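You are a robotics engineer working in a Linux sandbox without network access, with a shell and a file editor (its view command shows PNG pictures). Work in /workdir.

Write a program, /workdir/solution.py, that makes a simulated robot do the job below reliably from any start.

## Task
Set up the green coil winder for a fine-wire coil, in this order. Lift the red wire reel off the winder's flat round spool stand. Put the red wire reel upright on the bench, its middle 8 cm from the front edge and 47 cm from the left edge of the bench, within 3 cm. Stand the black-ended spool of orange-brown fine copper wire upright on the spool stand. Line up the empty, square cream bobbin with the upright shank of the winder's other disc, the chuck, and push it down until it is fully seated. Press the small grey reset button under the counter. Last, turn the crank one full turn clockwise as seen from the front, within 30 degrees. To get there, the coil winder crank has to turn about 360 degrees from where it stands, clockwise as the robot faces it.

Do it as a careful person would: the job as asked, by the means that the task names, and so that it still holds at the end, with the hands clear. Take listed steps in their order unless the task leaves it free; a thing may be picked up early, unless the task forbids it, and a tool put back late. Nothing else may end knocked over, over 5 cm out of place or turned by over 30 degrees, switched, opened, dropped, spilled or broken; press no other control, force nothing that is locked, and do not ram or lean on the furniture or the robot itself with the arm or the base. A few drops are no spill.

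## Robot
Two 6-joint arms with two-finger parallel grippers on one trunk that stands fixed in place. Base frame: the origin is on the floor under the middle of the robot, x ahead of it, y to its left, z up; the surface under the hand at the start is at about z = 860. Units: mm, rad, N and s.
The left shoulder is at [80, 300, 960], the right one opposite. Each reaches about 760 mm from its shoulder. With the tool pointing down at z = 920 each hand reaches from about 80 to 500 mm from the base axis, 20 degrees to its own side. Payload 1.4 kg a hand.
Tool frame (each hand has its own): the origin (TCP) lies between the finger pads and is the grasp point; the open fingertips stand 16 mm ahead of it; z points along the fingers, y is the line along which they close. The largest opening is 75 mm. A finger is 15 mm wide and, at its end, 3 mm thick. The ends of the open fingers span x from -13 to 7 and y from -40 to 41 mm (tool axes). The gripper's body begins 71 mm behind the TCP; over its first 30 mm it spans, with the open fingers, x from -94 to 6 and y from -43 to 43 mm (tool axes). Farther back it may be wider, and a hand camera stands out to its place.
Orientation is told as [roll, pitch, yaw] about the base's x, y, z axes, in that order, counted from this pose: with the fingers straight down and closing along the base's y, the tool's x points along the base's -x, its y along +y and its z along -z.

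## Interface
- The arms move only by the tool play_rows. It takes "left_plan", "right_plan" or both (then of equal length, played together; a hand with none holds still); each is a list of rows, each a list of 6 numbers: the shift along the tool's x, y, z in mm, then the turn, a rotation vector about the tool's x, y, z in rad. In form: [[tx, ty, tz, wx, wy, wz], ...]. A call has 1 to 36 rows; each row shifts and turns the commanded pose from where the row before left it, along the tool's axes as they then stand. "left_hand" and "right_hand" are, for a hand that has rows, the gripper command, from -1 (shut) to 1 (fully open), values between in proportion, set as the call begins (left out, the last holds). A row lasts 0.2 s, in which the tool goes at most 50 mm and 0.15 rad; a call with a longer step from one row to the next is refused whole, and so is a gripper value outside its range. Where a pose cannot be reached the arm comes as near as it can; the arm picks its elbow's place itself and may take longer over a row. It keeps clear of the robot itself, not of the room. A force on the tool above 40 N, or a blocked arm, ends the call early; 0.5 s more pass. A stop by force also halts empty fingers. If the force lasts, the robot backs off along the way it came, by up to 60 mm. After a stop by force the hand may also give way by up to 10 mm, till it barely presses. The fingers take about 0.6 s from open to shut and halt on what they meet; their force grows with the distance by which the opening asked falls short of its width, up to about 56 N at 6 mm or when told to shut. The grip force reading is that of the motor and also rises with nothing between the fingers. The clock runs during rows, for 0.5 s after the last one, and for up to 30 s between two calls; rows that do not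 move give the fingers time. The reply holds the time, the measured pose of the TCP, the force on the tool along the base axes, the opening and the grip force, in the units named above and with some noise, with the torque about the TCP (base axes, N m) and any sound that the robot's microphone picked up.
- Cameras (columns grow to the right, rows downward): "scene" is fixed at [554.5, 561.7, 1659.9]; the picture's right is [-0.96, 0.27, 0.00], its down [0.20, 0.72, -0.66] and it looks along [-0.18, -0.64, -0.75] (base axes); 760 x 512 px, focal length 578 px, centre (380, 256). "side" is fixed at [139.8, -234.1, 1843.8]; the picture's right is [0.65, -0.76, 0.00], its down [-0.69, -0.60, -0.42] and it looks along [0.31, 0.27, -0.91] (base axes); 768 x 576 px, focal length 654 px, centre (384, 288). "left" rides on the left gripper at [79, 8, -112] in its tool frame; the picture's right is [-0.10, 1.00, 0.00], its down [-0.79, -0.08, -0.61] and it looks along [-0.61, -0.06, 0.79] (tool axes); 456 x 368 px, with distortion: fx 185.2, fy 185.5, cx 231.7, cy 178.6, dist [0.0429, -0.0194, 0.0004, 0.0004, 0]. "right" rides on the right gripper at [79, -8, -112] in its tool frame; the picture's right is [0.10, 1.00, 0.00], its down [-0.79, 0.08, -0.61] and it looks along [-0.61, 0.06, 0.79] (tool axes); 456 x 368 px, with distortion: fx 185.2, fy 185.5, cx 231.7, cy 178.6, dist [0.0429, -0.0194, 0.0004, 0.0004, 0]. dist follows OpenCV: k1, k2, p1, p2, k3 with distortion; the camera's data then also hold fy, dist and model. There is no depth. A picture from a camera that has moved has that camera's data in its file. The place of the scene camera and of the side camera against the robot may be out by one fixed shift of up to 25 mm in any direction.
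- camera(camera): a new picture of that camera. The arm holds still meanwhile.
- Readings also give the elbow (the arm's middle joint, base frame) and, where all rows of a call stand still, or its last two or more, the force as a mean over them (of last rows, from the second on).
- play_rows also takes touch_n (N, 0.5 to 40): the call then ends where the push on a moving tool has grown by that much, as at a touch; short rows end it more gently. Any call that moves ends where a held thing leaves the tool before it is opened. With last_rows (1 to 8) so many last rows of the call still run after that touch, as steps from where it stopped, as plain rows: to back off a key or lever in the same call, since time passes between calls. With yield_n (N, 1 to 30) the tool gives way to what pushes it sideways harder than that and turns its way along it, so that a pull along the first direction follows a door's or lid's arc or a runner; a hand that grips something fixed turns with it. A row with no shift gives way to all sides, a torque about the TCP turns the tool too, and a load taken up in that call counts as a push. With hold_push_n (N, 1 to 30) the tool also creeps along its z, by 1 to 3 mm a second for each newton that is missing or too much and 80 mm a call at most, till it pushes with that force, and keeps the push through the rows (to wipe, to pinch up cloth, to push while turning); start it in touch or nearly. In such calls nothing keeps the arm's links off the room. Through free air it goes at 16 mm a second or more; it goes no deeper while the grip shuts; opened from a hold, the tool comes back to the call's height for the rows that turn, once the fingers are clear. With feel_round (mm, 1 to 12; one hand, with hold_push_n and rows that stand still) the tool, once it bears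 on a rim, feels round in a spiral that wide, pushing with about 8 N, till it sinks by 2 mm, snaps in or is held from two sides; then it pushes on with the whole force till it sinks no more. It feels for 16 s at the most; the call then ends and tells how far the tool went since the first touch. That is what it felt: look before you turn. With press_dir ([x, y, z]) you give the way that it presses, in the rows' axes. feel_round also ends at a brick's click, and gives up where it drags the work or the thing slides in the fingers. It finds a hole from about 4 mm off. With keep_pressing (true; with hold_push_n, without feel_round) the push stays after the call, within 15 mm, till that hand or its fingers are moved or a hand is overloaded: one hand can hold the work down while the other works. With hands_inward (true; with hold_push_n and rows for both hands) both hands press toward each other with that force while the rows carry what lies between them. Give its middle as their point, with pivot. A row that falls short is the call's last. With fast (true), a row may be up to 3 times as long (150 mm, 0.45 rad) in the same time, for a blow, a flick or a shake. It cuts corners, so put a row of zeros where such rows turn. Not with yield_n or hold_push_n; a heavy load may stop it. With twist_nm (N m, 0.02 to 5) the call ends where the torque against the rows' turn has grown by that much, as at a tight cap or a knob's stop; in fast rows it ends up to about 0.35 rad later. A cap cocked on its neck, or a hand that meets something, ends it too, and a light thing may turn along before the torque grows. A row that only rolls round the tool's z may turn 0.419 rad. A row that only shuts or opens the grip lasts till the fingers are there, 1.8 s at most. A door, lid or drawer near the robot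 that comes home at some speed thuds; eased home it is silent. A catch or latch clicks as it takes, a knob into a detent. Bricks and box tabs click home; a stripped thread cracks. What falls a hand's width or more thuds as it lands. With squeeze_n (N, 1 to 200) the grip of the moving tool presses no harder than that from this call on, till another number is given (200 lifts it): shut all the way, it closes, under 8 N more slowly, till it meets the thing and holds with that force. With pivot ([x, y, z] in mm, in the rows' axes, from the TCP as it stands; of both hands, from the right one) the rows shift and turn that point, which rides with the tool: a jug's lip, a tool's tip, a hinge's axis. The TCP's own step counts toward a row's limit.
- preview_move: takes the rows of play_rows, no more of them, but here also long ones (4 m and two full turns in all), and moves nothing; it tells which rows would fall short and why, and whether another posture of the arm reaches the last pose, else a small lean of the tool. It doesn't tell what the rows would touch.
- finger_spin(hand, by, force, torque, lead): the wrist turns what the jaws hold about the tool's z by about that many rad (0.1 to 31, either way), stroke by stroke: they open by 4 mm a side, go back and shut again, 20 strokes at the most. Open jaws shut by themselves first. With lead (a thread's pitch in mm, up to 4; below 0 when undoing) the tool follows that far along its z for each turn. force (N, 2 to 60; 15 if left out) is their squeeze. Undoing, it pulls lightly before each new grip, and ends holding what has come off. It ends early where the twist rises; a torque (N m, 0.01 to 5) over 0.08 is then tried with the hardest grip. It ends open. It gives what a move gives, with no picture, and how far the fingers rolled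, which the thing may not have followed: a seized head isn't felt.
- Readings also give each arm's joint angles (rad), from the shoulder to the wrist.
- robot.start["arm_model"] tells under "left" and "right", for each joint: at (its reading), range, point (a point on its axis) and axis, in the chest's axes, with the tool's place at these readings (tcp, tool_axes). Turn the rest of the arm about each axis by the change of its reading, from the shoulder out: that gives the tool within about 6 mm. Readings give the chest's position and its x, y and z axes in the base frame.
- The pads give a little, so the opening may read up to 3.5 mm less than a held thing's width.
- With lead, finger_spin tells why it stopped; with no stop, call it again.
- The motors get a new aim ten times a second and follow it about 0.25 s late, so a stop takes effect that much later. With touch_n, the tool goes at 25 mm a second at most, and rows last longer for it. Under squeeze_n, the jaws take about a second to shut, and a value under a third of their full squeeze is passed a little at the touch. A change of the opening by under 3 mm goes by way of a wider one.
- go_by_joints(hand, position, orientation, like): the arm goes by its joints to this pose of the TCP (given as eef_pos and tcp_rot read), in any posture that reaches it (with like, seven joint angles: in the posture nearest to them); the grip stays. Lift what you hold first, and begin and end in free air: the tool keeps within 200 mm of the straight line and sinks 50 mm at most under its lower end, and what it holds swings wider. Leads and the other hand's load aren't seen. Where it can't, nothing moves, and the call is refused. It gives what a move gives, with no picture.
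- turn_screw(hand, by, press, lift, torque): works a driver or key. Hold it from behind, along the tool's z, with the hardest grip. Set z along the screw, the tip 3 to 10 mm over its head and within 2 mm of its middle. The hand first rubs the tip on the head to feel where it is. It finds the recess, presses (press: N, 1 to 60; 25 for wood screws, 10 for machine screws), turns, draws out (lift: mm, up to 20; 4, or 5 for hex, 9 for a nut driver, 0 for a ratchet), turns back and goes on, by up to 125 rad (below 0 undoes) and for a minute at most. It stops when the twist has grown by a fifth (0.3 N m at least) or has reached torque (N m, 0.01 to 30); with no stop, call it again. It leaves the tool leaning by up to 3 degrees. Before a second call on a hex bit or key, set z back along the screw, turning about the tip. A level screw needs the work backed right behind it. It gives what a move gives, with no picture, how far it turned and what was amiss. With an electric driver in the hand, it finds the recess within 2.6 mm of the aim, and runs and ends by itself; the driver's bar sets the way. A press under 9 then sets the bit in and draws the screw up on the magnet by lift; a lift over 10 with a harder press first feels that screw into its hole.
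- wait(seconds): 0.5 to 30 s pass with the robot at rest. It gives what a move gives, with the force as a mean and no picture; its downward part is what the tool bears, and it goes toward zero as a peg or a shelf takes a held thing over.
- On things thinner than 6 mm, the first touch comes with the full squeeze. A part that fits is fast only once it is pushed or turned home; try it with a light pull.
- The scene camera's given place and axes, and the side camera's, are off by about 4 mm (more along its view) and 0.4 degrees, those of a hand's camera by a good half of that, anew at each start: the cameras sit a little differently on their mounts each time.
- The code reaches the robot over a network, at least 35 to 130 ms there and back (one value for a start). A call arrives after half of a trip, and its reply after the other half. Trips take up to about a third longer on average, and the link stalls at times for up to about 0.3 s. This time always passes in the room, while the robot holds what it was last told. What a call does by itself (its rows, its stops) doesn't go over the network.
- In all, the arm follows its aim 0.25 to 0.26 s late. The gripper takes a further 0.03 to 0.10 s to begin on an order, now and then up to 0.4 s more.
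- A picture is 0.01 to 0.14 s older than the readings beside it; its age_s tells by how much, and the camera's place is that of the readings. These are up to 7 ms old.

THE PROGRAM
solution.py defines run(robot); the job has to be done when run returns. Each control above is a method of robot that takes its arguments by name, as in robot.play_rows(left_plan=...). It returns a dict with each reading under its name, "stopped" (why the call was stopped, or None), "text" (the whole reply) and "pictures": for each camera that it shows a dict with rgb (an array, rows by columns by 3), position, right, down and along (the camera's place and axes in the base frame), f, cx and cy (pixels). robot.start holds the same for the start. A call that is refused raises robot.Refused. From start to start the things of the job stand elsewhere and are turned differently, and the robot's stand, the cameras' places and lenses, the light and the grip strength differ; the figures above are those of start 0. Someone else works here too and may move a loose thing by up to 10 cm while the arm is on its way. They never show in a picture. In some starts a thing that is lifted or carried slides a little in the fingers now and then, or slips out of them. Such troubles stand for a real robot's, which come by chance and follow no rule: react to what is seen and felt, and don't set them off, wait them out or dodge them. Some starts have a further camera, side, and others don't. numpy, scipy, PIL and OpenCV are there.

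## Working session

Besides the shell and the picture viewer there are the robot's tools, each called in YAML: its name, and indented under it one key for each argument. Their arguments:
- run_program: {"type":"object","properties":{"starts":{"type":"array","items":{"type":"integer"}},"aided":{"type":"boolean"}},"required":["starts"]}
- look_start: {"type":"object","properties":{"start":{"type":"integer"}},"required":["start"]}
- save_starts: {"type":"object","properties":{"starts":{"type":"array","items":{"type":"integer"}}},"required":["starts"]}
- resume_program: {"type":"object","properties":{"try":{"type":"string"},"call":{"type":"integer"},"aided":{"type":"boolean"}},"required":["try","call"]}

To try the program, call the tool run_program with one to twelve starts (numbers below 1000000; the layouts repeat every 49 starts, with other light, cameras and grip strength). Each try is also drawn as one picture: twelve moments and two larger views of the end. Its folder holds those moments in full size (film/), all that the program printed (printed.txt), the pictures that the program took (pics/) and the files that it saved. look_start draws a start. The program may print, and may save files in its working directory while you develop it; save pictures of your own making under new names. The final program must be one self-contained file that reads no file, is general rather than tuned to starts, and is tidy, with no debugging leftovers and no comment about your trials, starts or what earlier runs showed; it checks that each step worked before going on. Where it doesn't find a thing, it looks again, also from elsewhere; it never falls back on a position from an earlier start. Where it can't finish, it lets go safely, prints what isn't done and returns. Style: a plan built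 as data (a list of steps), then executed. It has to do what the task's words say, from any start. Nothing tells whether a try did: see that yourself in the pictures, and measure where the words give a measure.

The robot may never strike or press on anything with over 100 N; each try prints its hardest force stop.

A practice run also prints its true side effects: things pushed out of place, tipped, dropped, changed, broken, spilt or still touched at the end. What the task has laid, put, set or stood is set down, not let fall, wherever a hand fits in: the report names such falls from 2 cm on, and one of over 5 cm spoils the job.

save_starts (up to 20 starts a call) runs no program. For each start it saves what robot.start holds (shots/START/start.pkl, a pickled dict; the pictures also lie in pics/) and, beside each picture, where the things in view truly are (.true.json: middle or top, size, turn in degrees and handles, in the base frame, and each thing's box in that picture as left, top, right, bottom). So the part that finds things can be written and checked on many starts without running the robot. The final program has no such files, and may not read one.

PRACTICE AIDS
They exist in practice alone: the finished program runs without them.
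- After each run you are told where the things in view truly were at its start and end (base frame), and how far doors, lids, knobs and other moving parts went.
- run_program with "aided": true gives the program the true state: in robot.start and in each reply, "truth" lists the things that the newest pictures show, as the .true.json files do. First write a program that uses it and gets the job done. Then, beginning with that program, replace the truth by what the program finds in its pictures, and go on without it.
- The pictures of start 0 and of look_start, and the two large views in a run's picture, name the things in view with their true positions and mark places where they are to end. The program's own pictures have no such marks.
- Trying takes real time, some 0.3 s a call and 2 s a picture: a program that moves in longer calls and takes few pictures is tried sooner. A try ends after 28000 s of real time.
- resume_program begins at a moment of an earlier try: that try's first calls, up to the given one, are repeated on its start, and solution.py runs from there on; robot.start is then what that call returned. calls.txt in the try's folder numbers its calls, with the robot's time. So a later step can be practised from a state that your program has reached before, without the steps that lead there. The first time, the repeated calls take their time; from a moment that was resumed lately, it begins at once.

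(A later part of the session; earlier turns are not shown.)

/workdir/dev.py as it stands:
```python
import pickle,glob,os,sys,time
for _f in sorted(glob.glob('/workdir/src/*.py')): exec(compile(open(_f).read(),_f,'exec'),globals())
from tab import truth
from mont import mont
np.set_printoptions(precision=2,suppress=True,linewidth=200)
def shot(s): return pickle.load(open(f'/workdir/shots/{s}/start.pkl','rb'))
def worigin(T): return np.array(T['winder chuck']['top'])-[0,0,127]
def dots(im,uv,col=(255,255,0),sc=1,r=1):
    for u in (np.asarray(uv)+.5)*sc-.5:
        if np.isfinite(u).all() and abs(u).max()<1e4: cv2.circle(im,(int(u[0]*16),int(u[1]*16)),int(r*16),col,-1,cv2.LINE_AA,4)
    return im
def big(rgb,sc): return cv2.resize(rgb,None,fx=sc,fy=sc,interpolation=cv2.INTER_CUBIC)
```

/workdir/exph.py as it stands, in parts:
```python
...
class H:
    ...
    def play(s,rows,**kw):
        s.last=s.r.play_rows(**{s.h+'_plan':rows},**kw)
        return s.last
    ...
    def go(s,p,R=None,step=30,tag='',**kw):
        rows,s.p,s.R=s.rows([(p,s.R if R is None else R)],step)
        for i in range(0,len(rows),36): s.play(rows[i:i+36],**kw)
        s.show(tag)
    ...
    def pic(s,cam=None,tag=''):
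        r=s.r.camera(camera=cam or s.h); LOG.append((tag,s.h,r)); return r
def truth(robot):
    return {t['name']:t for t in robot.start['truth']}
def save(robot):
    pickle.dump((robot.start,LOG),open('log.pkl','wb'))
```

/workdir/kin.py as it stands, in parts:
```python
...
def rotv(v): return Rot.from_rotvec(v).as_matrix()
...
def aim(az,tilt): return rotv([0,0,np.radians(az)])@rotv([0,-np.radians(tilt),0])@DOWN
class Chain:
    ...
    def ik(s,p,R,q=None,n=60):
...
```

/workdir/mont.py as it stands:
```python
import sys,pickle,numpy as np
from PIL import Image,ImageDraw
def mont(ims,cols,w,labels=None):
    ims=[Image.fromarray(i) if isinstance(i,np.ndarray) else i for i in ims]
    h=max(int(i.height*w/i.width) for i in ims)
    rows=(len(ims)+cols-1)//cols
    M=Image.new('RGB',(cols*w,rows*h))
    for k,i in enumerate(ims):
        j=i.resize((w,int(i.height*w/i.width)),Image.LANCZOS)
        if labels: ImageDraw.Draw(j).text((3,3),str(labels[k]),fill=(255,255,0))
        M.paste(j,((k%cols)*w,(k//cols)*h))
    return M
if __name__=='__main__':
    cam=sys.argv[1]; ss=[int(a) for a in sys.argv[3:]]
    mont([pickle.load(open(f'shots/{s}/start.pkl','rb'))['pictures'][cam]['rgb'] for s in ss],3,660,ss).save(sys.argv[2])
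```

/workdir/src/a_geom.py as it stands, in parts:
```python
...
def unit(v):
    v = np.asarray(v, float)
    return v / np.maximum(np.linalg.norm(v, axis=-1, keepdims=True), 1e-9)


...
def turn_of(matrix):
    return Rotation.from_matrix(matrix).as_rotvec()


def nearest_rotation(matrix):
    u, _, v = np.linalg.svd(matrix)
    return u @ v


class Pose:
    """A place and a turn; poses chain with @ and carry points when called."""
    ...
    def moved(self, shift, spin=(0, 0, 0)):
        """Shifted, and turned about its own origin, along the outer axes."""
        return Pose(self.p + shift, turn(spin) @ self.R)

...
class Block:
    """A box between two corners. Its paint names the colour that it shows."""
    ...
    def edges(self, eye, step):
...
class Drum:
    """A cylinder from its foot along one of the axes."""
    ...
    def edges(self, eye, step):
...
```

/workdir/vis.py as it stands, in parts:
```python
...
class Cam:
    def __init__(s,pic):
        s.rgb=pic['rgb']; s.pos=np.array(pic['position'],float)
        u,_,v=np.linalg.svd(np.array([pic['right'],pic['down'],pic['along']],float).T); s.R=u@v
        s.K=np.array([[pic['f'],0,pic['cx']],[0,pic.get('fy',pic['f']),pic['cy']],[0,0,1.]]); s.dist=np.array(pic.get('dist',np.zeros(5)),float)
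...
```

View /workdir/v/m1.png

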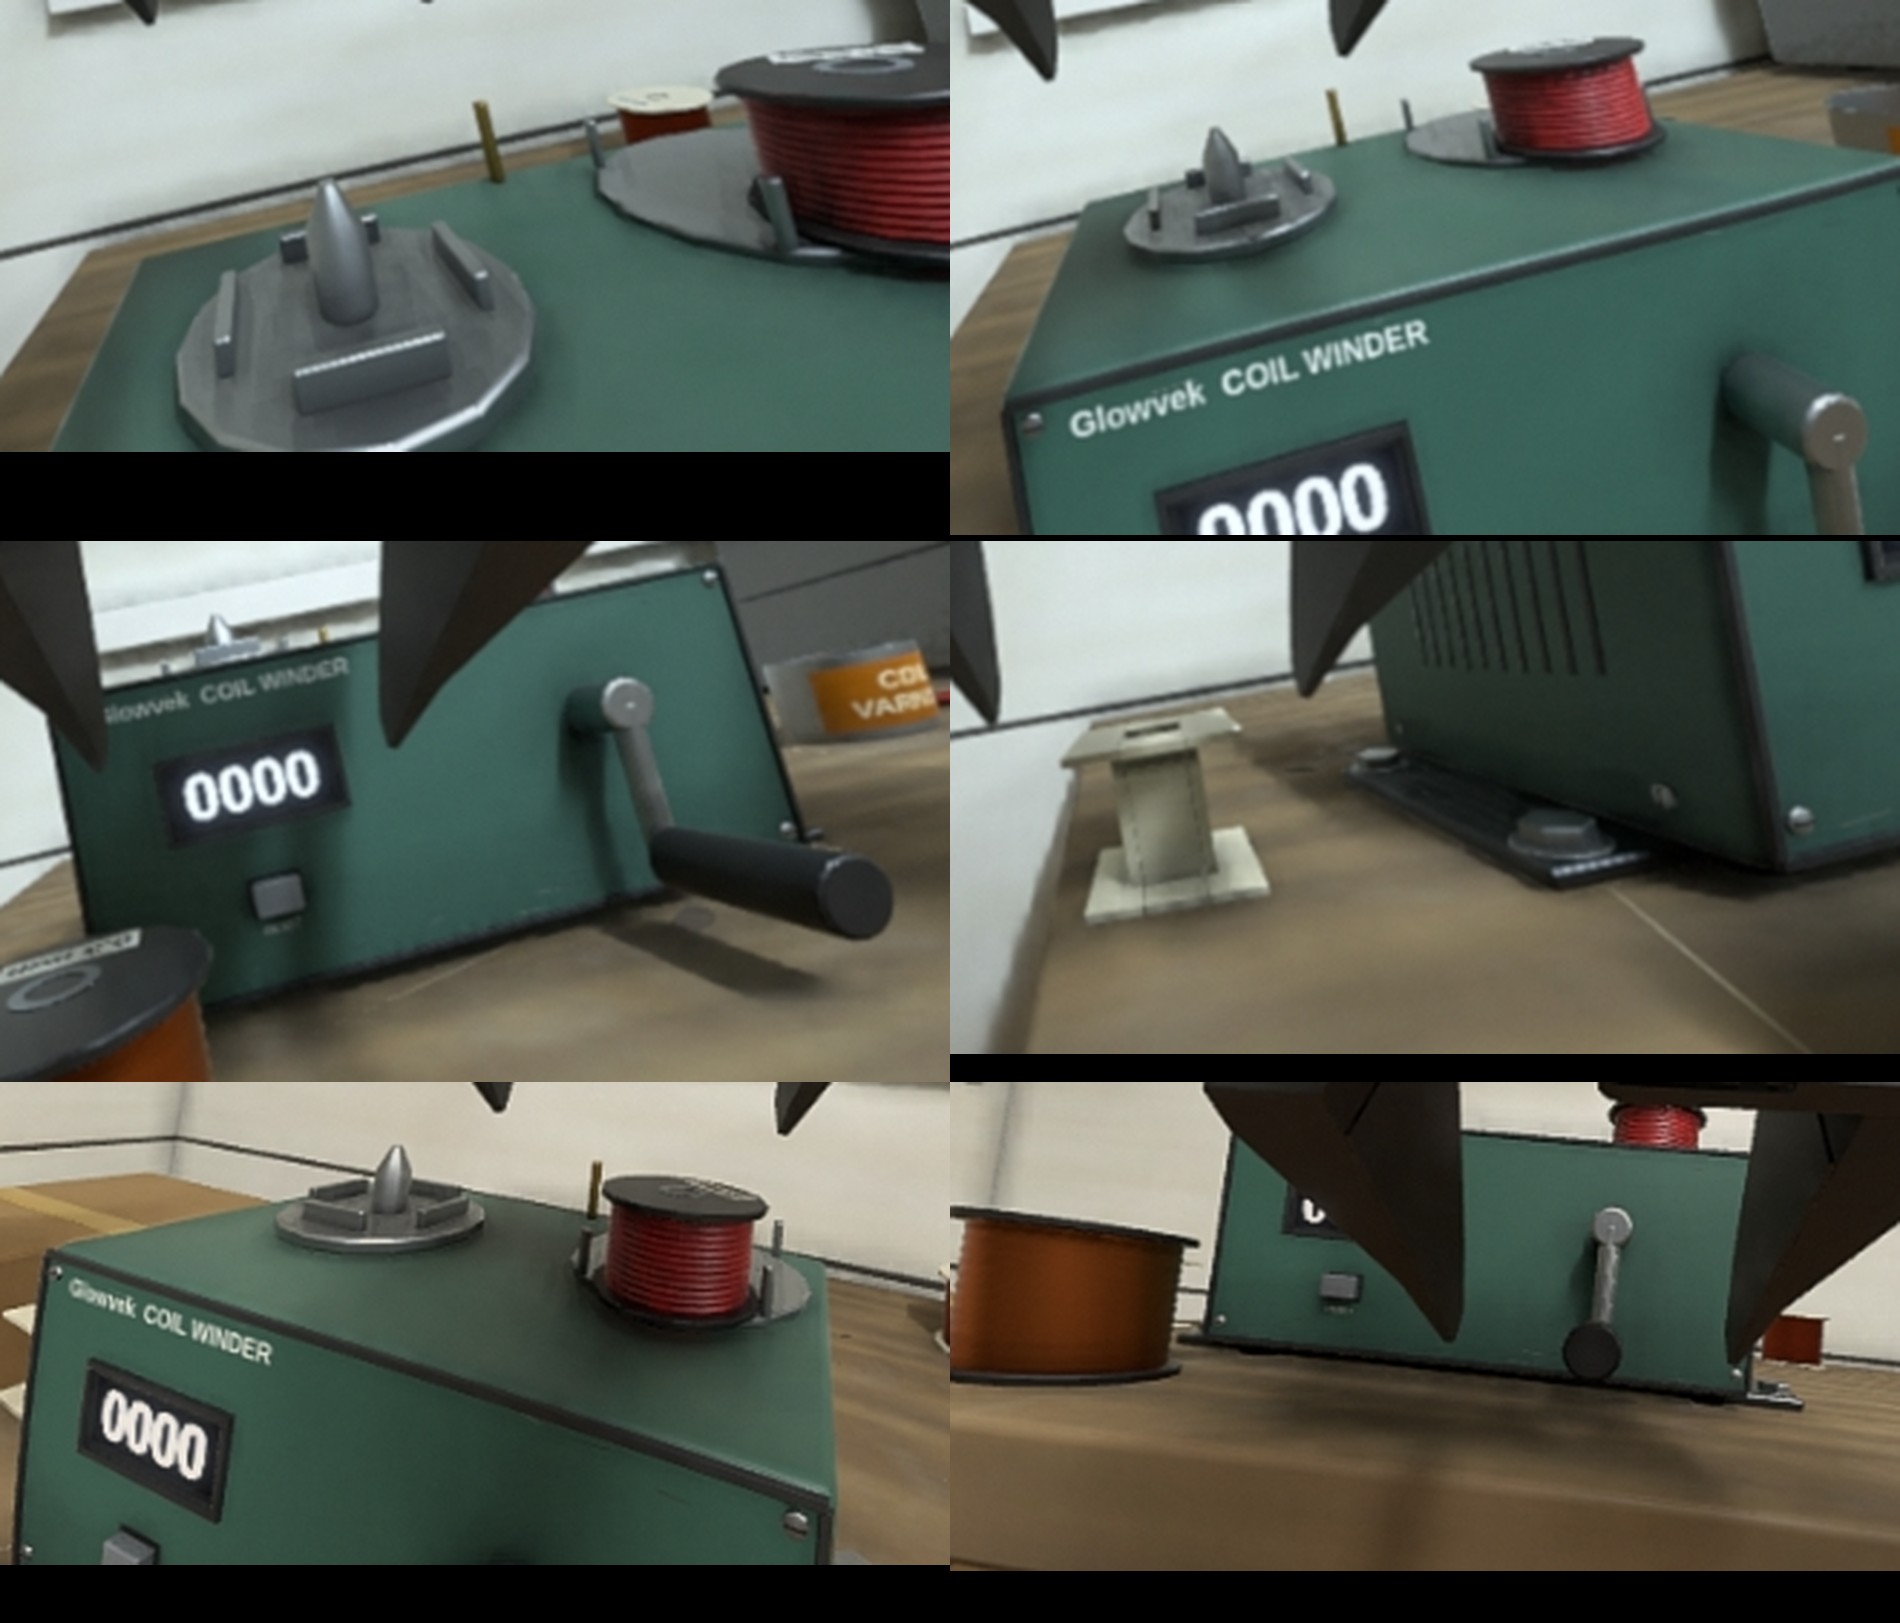

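```bash
cd /workdir; cat > src/b_shapes.py <<'E'


class Shape:
    """A thing made of blocks and drums, in its own frame."""

    def __init__(self, *parts):
        self.parts = parts
        self.hues = np.array([HUES.get(part.paint, 0) for part in parts] + [0])

    def distance(self, points):
        return np.min([part.distance(points) for part in self.parts], axis=0)

    def hit(self, eye, rays):
        """How far each ray goes, and the part that it meets (-1 for none)."""
        far = np.array([part.hit(eye, rays) for part in self.parts])
        return far.min(0), np.where(np.isfinite(far.min(0)), far.argmin(0), -1)

    def outline(self, eye, pixel):
        """Visible edge points, their tangents, and the step in hue across each."""
        step = max(3 * pixel * np.linalg.norm(eye - self.parts[0].mid), 1.5)
        found = [edge for part in self.parts for edge in part.edges(eye, step)]
        points, tangents = (np.concatenate(x) for x in zip(*found))
        rays = unit(points - eye)
        across = 0.3 * pixel * unit(np.cross(rays, tangents))
        depth = np.linalg.norm(points - eye, axis=1)
        seen = self.hit(eye, rays)[0] > depth - 0.3
        (_, before), (_, after) = self.hit(eye, rays - across), self.hit(eye, rays + across)
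        hue = np.sign(self.hues[after] - self.hues[before])
        return points[seen], tangents[seen], hue[seen]


# ---------------------------------------------------------------- the things
# The winder's frame has its origin on the bench under the chuck, x away from
# the robot and z up. A loose thing's origin is the middle of its underside.

HUES = {"green": 1, "red": -1, "orange": -1}
CHUCK = np.array([0.0, 0.0, 127.0])
STAND = np.array([20.0, -135.0, 124.0])
BUTTON = np.array([-86.0, 5.0, 38.0])
CRANK_AXLE = np.array([-130.0, -120.0, 75.0])
CRANK_RADIUS = 50.0

WINDER = Shape(
    Block((-79, -190, 5), (80, 70, 120), "green"),
    Block((-80, -190, 5), (-78, 70, 120)),
    Block((-80.1, -187.5, 7.5), (-80, 67.5, 117.5), "green"),
    Block((-81, -28, 61), (-80, 38, 91)),
    Block((-86, -3, 32), (-80, 13, 44)),
    Drum((0, 0, 122), 41.6, 5),
    Drum((20, -135, 120), 47.5, 4),
    Drum((0, 0, 127), 8, 14),
)
E
cat > src/c_vision.py <<'E'


# ---------------------------------------------------------------- pictures

class View:
    """A picture with its camera's pose, and the images that edges are sought in."""

    def __init__(self, picture):
        self.rgb = np.asarray(picture["rgb"], np.float32)
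        axes = np.array([picture["right"], picture["down"], picture["along"]], float).T
        self.pose = Pose(picture["position"], nearest_rotation(axes))
        self.focal = np.array([picture["f"], picture.get("fy", picture["f"])])
        self.centre = np.array([picture["cx"], picture["cy"]]) - 0.5
        self.lens = np.array(picture.get("dist", np.zeros(5)), float)
        self.free = np.ones(self.rgb.shape[:2], np.float32)
        soft = cv2.GaussianBlur(self.rgb, (0, 0), 0.7)
        light = cv2.GaussianBlur(self.rgb.mean(2), (0, 0), 3.0) + 15
        hue = soft @ np.array([-0.62, 1.0, -0.38], np.float32)
        self.soft, self.hue = soft, hue / (soft.mean(2) + 15)
        self.hue_slope = np.dstack(slopes(hue)) / light[..., None]
        gx, gy = slopes(soft)
        self.tensor = np.dstack([(gx * gx - gy * gy).mean(2), 2 * (gx * gy).mean(2)]) / light[..., None] ** 2

    def project(self, points):
        """Pixels of points in space; those out of the lens's field land far outside."""
        c = self.pose.inv(points)
        xy = c[..., :2] / np.maximum(c[..., 2:], 1e-3)
        x, y = xy[..., 0], xy[..., 1]
        r2 = np.minimum(x * x + y * y, 3.0)
        k1, k2, p1, p2 = self.lens[:4]
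        skew = np.stack([2 * p1 * x * y + p2 * (r2 + 2 * x * x), p1 * (r2 + 2 * y * y) + 2 * p2 * x * y], -1)
        return np.clip((xy * (1 + k1 * r2 + k2 * r2 * r2)[..., None] + skew) * self.focal + self.centre, -9e3, 9e3)

    def rays(self, pixels):
        xy = (np.asarray(pixels, float).reshape(-1, 1, 2) - self.centre) / self.focal
        xy = cv2.undistortPoints(xy, np.eye(3), self.lens).reshape(-1, 2)
        return unit(np.c_[xy, np.ones(len(xy))]) @ self.pose.R.T

    def on_level(self, pixels, level):
        rays = self.rays(pixels)
        return self.pose.p + rays * ((level - self.pose.p[2]) / rays[:, 2:])

    def edge_strength(self, pixels, normals, hue):
        """How clear the expected edge is at each pixel; about 1 for a good one."""
        nx, ny = normals[..., 0], normals[..., 1]
        tensor, slope = sample(self.tensor, pixels), sample(self.hue_slope, pixels)
        plain = np.sqrt(np.maximum(tensor[..., 0] * (nx * nx - ny * ny) + tensor[..., 1] * 2 * nx * ny, 0)) / 0.08
        across, along = slope[..., 0] * nx + slope[..., 1] * ny, slope[..., 0] * ny - slope[..., 1] * nx
        coloured = np.maximum(hue * across - 0.7 * np.abs(along), 0) / 0.04
        return np.where(hue == 0, plain, coloured)


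def slopes(image):
    return cv2.Scharr(image, -1, 1, 0) / 32, cv2.Scharr(image, -1, 0, 1) / 32


def sample(image, pixels):
    """The image at these pixels, interpolated; zero outside."""
    flat = np.asarray(pixels, np.float32).reshape(-1, 2)
    padded = np.resize(flat, (len(flat) // 1024 + 1, 1024, 2))
    values = cv2.remap(image, padded, None, cv2.INTER_LINEAR).reshape((-1,) + image.shape[2:])
    return values[:len(flat)].reshape(np.shape(pixels)[:-1] + image.shape[2:])


def visible_edges(view, shape, pose, others=()):
    """Edge points of a shape that the view should show: points, tangents, hue steps."""
    points, tangents, hue = shape.outline(pose.inv(view.pose.p), 1 / view.focal[0])
    points, tangents = pose(points), tangents @ pose.R.T
    seen = sample(view.free, view.project(points)) > 0.99
    sight = points - view.pose.p
    for other, place in others:
        seen &= other.hit(place.inv(view.pose.p), unit(sight) @ place.R)[0] > np.linalg.norm(sight, axis=1) - 1
    return points[seen], tangents[seen], hue[seen]


def pixels_and_normals(view, points, tangents):
    pixels = view.project(points)
    along = unit(view.project(points + 0.5 * tangents) - pixels)
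    return pixels, np.stack([-along[..., 1], along[..., 0]], -1)


@dataclass
class Fit:
    pose: Pose
    support: float = 0.0
    count: int = 0
    information: np.ndarray = field(default_factory=lambda: np.zeros((6, 6)))


def fit(views, shape, pose, slack, reaches, pivot=None, others=(), plain=True):
    """Move a shape till its edges lie on those in the views.

    slack is the covariance of the shift (mm) and turn (rad, about the pivot) that is to be
    expected; reaches are the search ranges in pixels, from coarse to fine.
    """
    pivot = pose.p if pivot is None else pivot
    stiffness, move, result = np.linalg.inv(slack), np.zeros(6), Fit(pose)

    def placed():
        return Pose(pivot).moved(move[:3], move[3:]) @ Pose(-pivot) @ pose

    for reach in reaches:
        now, rows, gaps, weights = placed(), [], [], []
        offsets = np.arange(-reach - 0.5, reach + 0.6, 0.5)
        for view in views:
            points, tangents, hue = visible_edges(view, shape, now, others)
            if not plain or reach > 6:
                keep = (hue != 0) | (not shape.hues.any())
                points, tangents, hue = points[keep], tangents[keep], hue[keep]
            pixels, normals = pixels_and_normals(view, points, tangents)
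            line = pixels[:, None] + offsets[:, None] * normals[:, None]
            strength = view.edge_strength(line, normals[:, None], hue[:, None]) * (sample(view.free, line) > 0.99)
            low, mid, high = strength[:, :-2], strength[:, 1:-1], strength[:, 2:]
            clear = np.tanh(mid) * ((mid >= low) & (mid > high) & (mid > 0.3))
            best = np.argmax(clear * np.exp(-(offsets[1:-1] / reach) ** 2), axis=1)
            low, mid, high, clear = (x[np.arange(len(best)), best] for x in (low, mid, high, clear))
            gaps.append(offsets[best + 1] + 0.25 * np.clip((high - low) / np.maximum(2 * mid - low - high, 1e-6), -1, 1))
            weights.append(clear)
            pull = np.stack([((view.project(points + d) - pixels) * normals).sum(1) for d in np.eye(3)], 1)
            rows.append(np.c_[pull, np.cross(points - pivot - move[:3], pull)])
        rows, gaps, weights = np.concatenate(rows), np.concatenate(gaps), np.concatenate(weights)
        if len(rows) < 8:
            return Fit(pose)
        step = np.zeros(6)
        for scale in np.geomspace(reach, max(reach / 4, 0.6), 5):
            weight = weights / (1 + ((gaps - rows @ step) / scale) ** 2) ** 2 / max(reach / 2, 1) ** 2
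            information = (rows.T * weight) @ rows
            step = np.linalg.solve(information + stiffness, rows.T @ (weight * gaps) - stiffness @ move)
        move += step
        matched = weights * (np.abs(gaps - rows @ step) < 1.0)
        result = Fit(placed(), matched.mean(), int((matched > 0).sum()), information)
    return result


def spread(shift, spin):
    """A covariance from the expected shifts (mm) and turns (degrees) along each axis."""
    return np.diag(np.r_[np.broadcast_to(shift, 3), np.radians(np.broadcast_to(spin, 3))] ** 2)
E
cat > t1.py <<'E'
from dev import *
st,LOG=pickle.load(open('runs/004_start0/log.pkl','rb'))
O=np.array([590,30,860.])
pics=[(list(r['pictures'])[0],list(r['pictures'].values())[0]) for t,h,r in LOG if list(r['pictures'])[0] in('left','right')]
masks={h:np.max([p['rgb'].max(2) for g,p in pics if g==h],0)<95 for h in('left','right')}
ims=[]
for h,p in pics:
    v=View(p); v.free=1-cv2.dilate(cv2.morphologyEx(masks[h].astype(np.float32),cv2.MORPH_OPEN,np.ones((3,3))),np.ones((5,5)))
    tcp=v.pose(np.array([[-.1 if h=='left' else .1,1,0],[-.79,-.08 if h=='left' else .08,-.61],[-.61,-.06 if h=='left' else .06,.79]])@-np.array([79,8 if h=='left' else -8,-112]))
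    t=time.time()
    f=fit([v],WINDER,Pose(O),spread(15,4),[20,14,10,6,4,3,2,2],pivot=tcp,plain=False)
    D=Pose(O)@f.pose.inv
    print(h,tcp,'true-read',D(tcp)-tcp,np.degrees(turn_of(D.R)),round(f.support,2),f.count,round(time.time()-t,2))
    im=big(p['rgb'],2)
    P,T,H=visible_edges(v,WINDER,Pose(O)); dots(im,v.project(P[H!=0]),(255,0,255),2,.7)
    P,T,H=visible_edges(v,WINDER,f.pose); dots(im,v.project(P[H!=0]),sc=2,r=.7)
    ims.append(im[::-1,::-1][240:].copy())
mont([ims[i] for i in (0,1,2,3,4,6,9,11)],2,912).save('v/m1.png')
E
python3 t1.py
```

```text
left [ 421.15  199.7  1074.08] true-read [ 2.04  2.43 13.59] [ 4.16  1.08 -1.85] 0.11 64 0.06
left [ 453.05   22.91 1082.87] true-read [-3.74  9.23  2.28] [ 2.23  0.92 -2.36] 0.09 54 0.07
left [ 501.28   30.47 1067.61] true-read [-1.3   2.1  -6.31] [ 7.09  1.85 -0.99] 0.55 286 0.07
left [ 590.35   28.14 1079.83] true-read [-6.64 -0.75 -8.38] [ 6.98  0.62 -1.31] 0.37 143 0.07
left [450.09  29.64 966.57] true-read [-3.96  4.   -6.88] [ 7.58  2.74 -0.27] 0.57 143 0.05
left [452.71 212.   974.86] true-read [ 0.41 -1.41 14.97] [ 1.39 -3.44  0.08] 0.14 40 0.05
left [538.32 210.5  937.11] true-read [ 2.97 -8.32 -2.67] [ 1.78 -0.52  1.61] 0.33 60 0.05
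left [ 401.62  302.03 1037.92] true-read [-7.39  6.24  6.88] [ 0.76 -0.35 -3.55] 0.14 59 0.06
right [ 417.26 -150.39 1071.32] true-read [ 2.   -7.48  4.58] [-1.04  0.7   1.24] 0.52 233 0.06
right [ 521.44 -107.77 1060.54] true-read [-1.11 -0.38  0.95] [-1.32  0.59 -0.13] 0.7 250 0.06
right [400.45 -89.09 993.01] true-read [-6.47  1.28  4.45] [-1.93  0.7  -1.84] 0.44 238 0.06
right [400.28 -89.78 899.66] true-read [-9.71 -8.63 -0.15] [-1.53 -0.32  0.3 ] 0.75 91 0.05
```

View /workdir/v/m1.png

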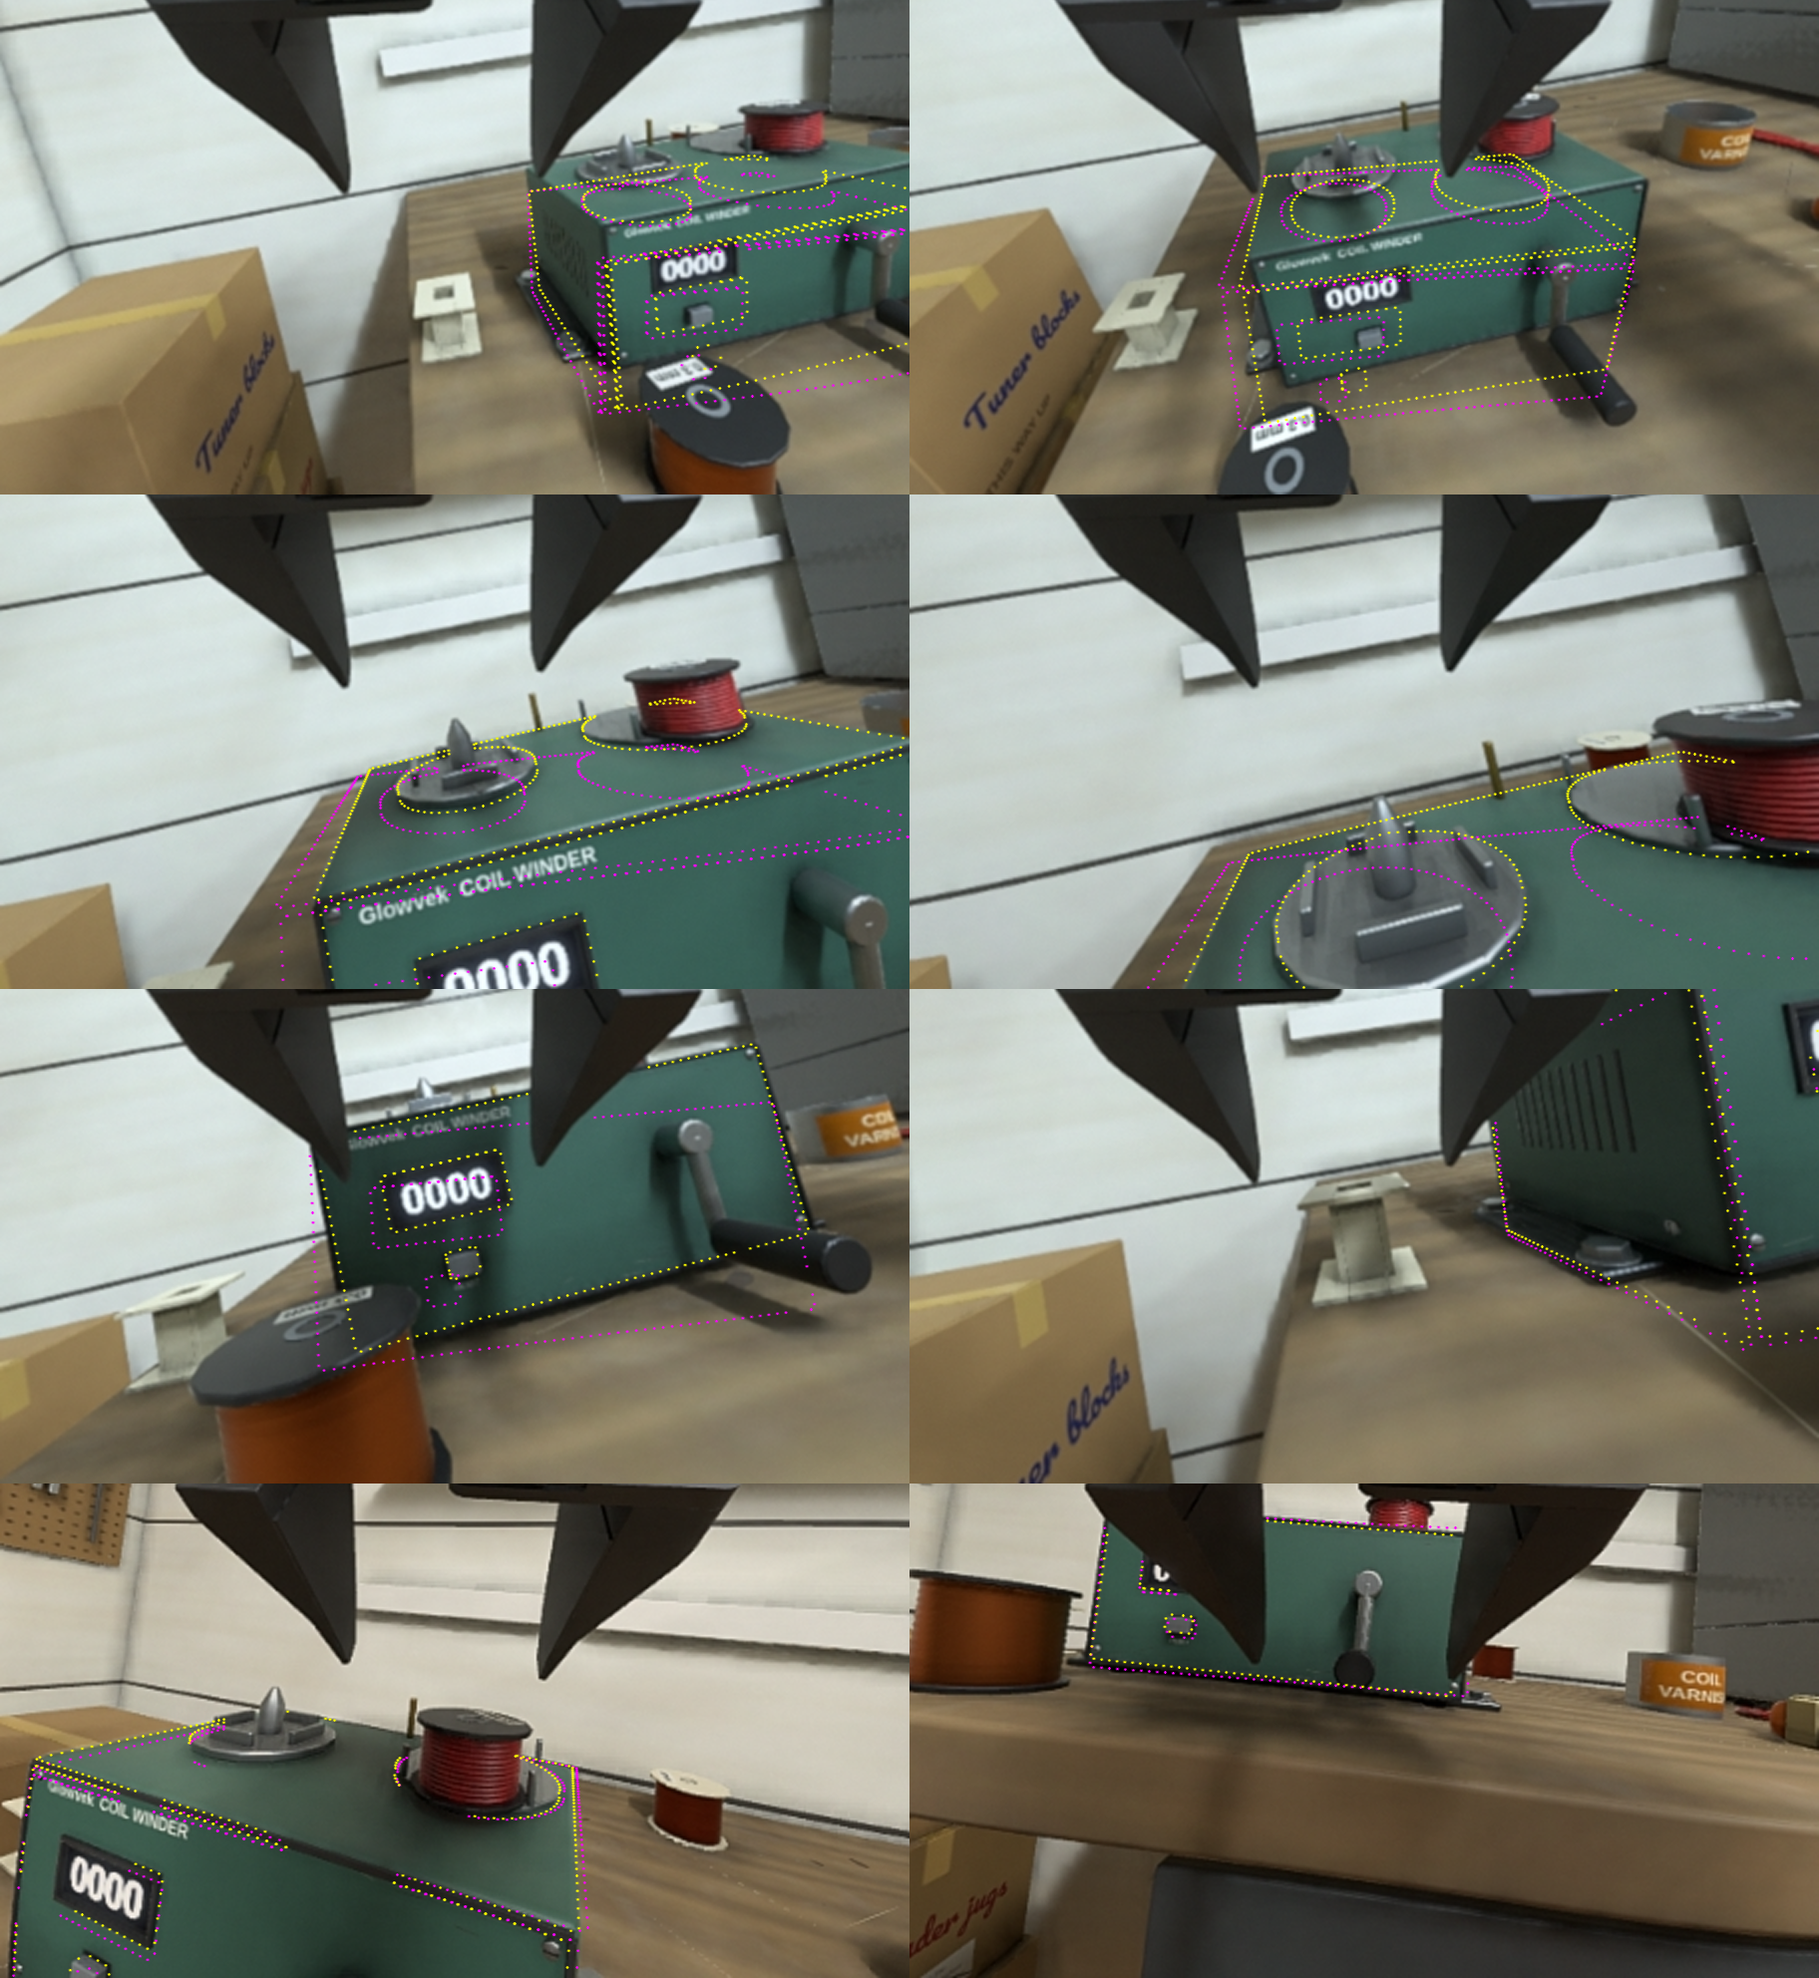

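```bash
cd /workdir; cat > e2.py <<'E'
def run(robot):
    T=truth(robot); O=np.array(T['winder chuck']['top'])-[0,0,127]
    rng=np.random.default_rng(int(O[1])+1000)
    L=H(robot,'left');R=H(robot,'right')
    for A in (L,R):
        A.go(A.p+[0,0,100]); A.go([330,A.p[1],1080],aim(0,35))
    for A in (L,R):
        C=Chain(robot.start,A.h); home=(A.p.copy(),A.R.copy()); n=0; sg=1 if A is L else -1
        while n<26:
            p=O+[rng.uniform(-240,-60),-60+sg*rng.uniform(-120,260),rng.uniform(190,260)]
            t=O+[0,-60,80]-p
            az=np.degrees(np.arctan2(t[1],t[0]+130))+rng.uniform(-15,15); tilt=rng.uniform(15,55)
            Rm=aim(az,tilt)@rotv([0,0,rng.uniform(-.25,.25)])
            q,e=C.ik(p,Rm)
            if e>1 or q[2]<0.6 or (np.minimum(q-C.lim[:,0],C.lim[:,1]-q)<0.1).any(): continue
            kw={A.h+'_hand':[-1,-.5,0,.35,.7,1][n]} if n<6 else {}
            A.go(p,Rm,**kw); A.play([[0]*6]*2); rd=A.last; A.pic(tag=rd); n+=1
        A.go(*home)
    save(robot)
E
cat kin.py exph.py e2.py > solution.py
```

```text
(no output)
```

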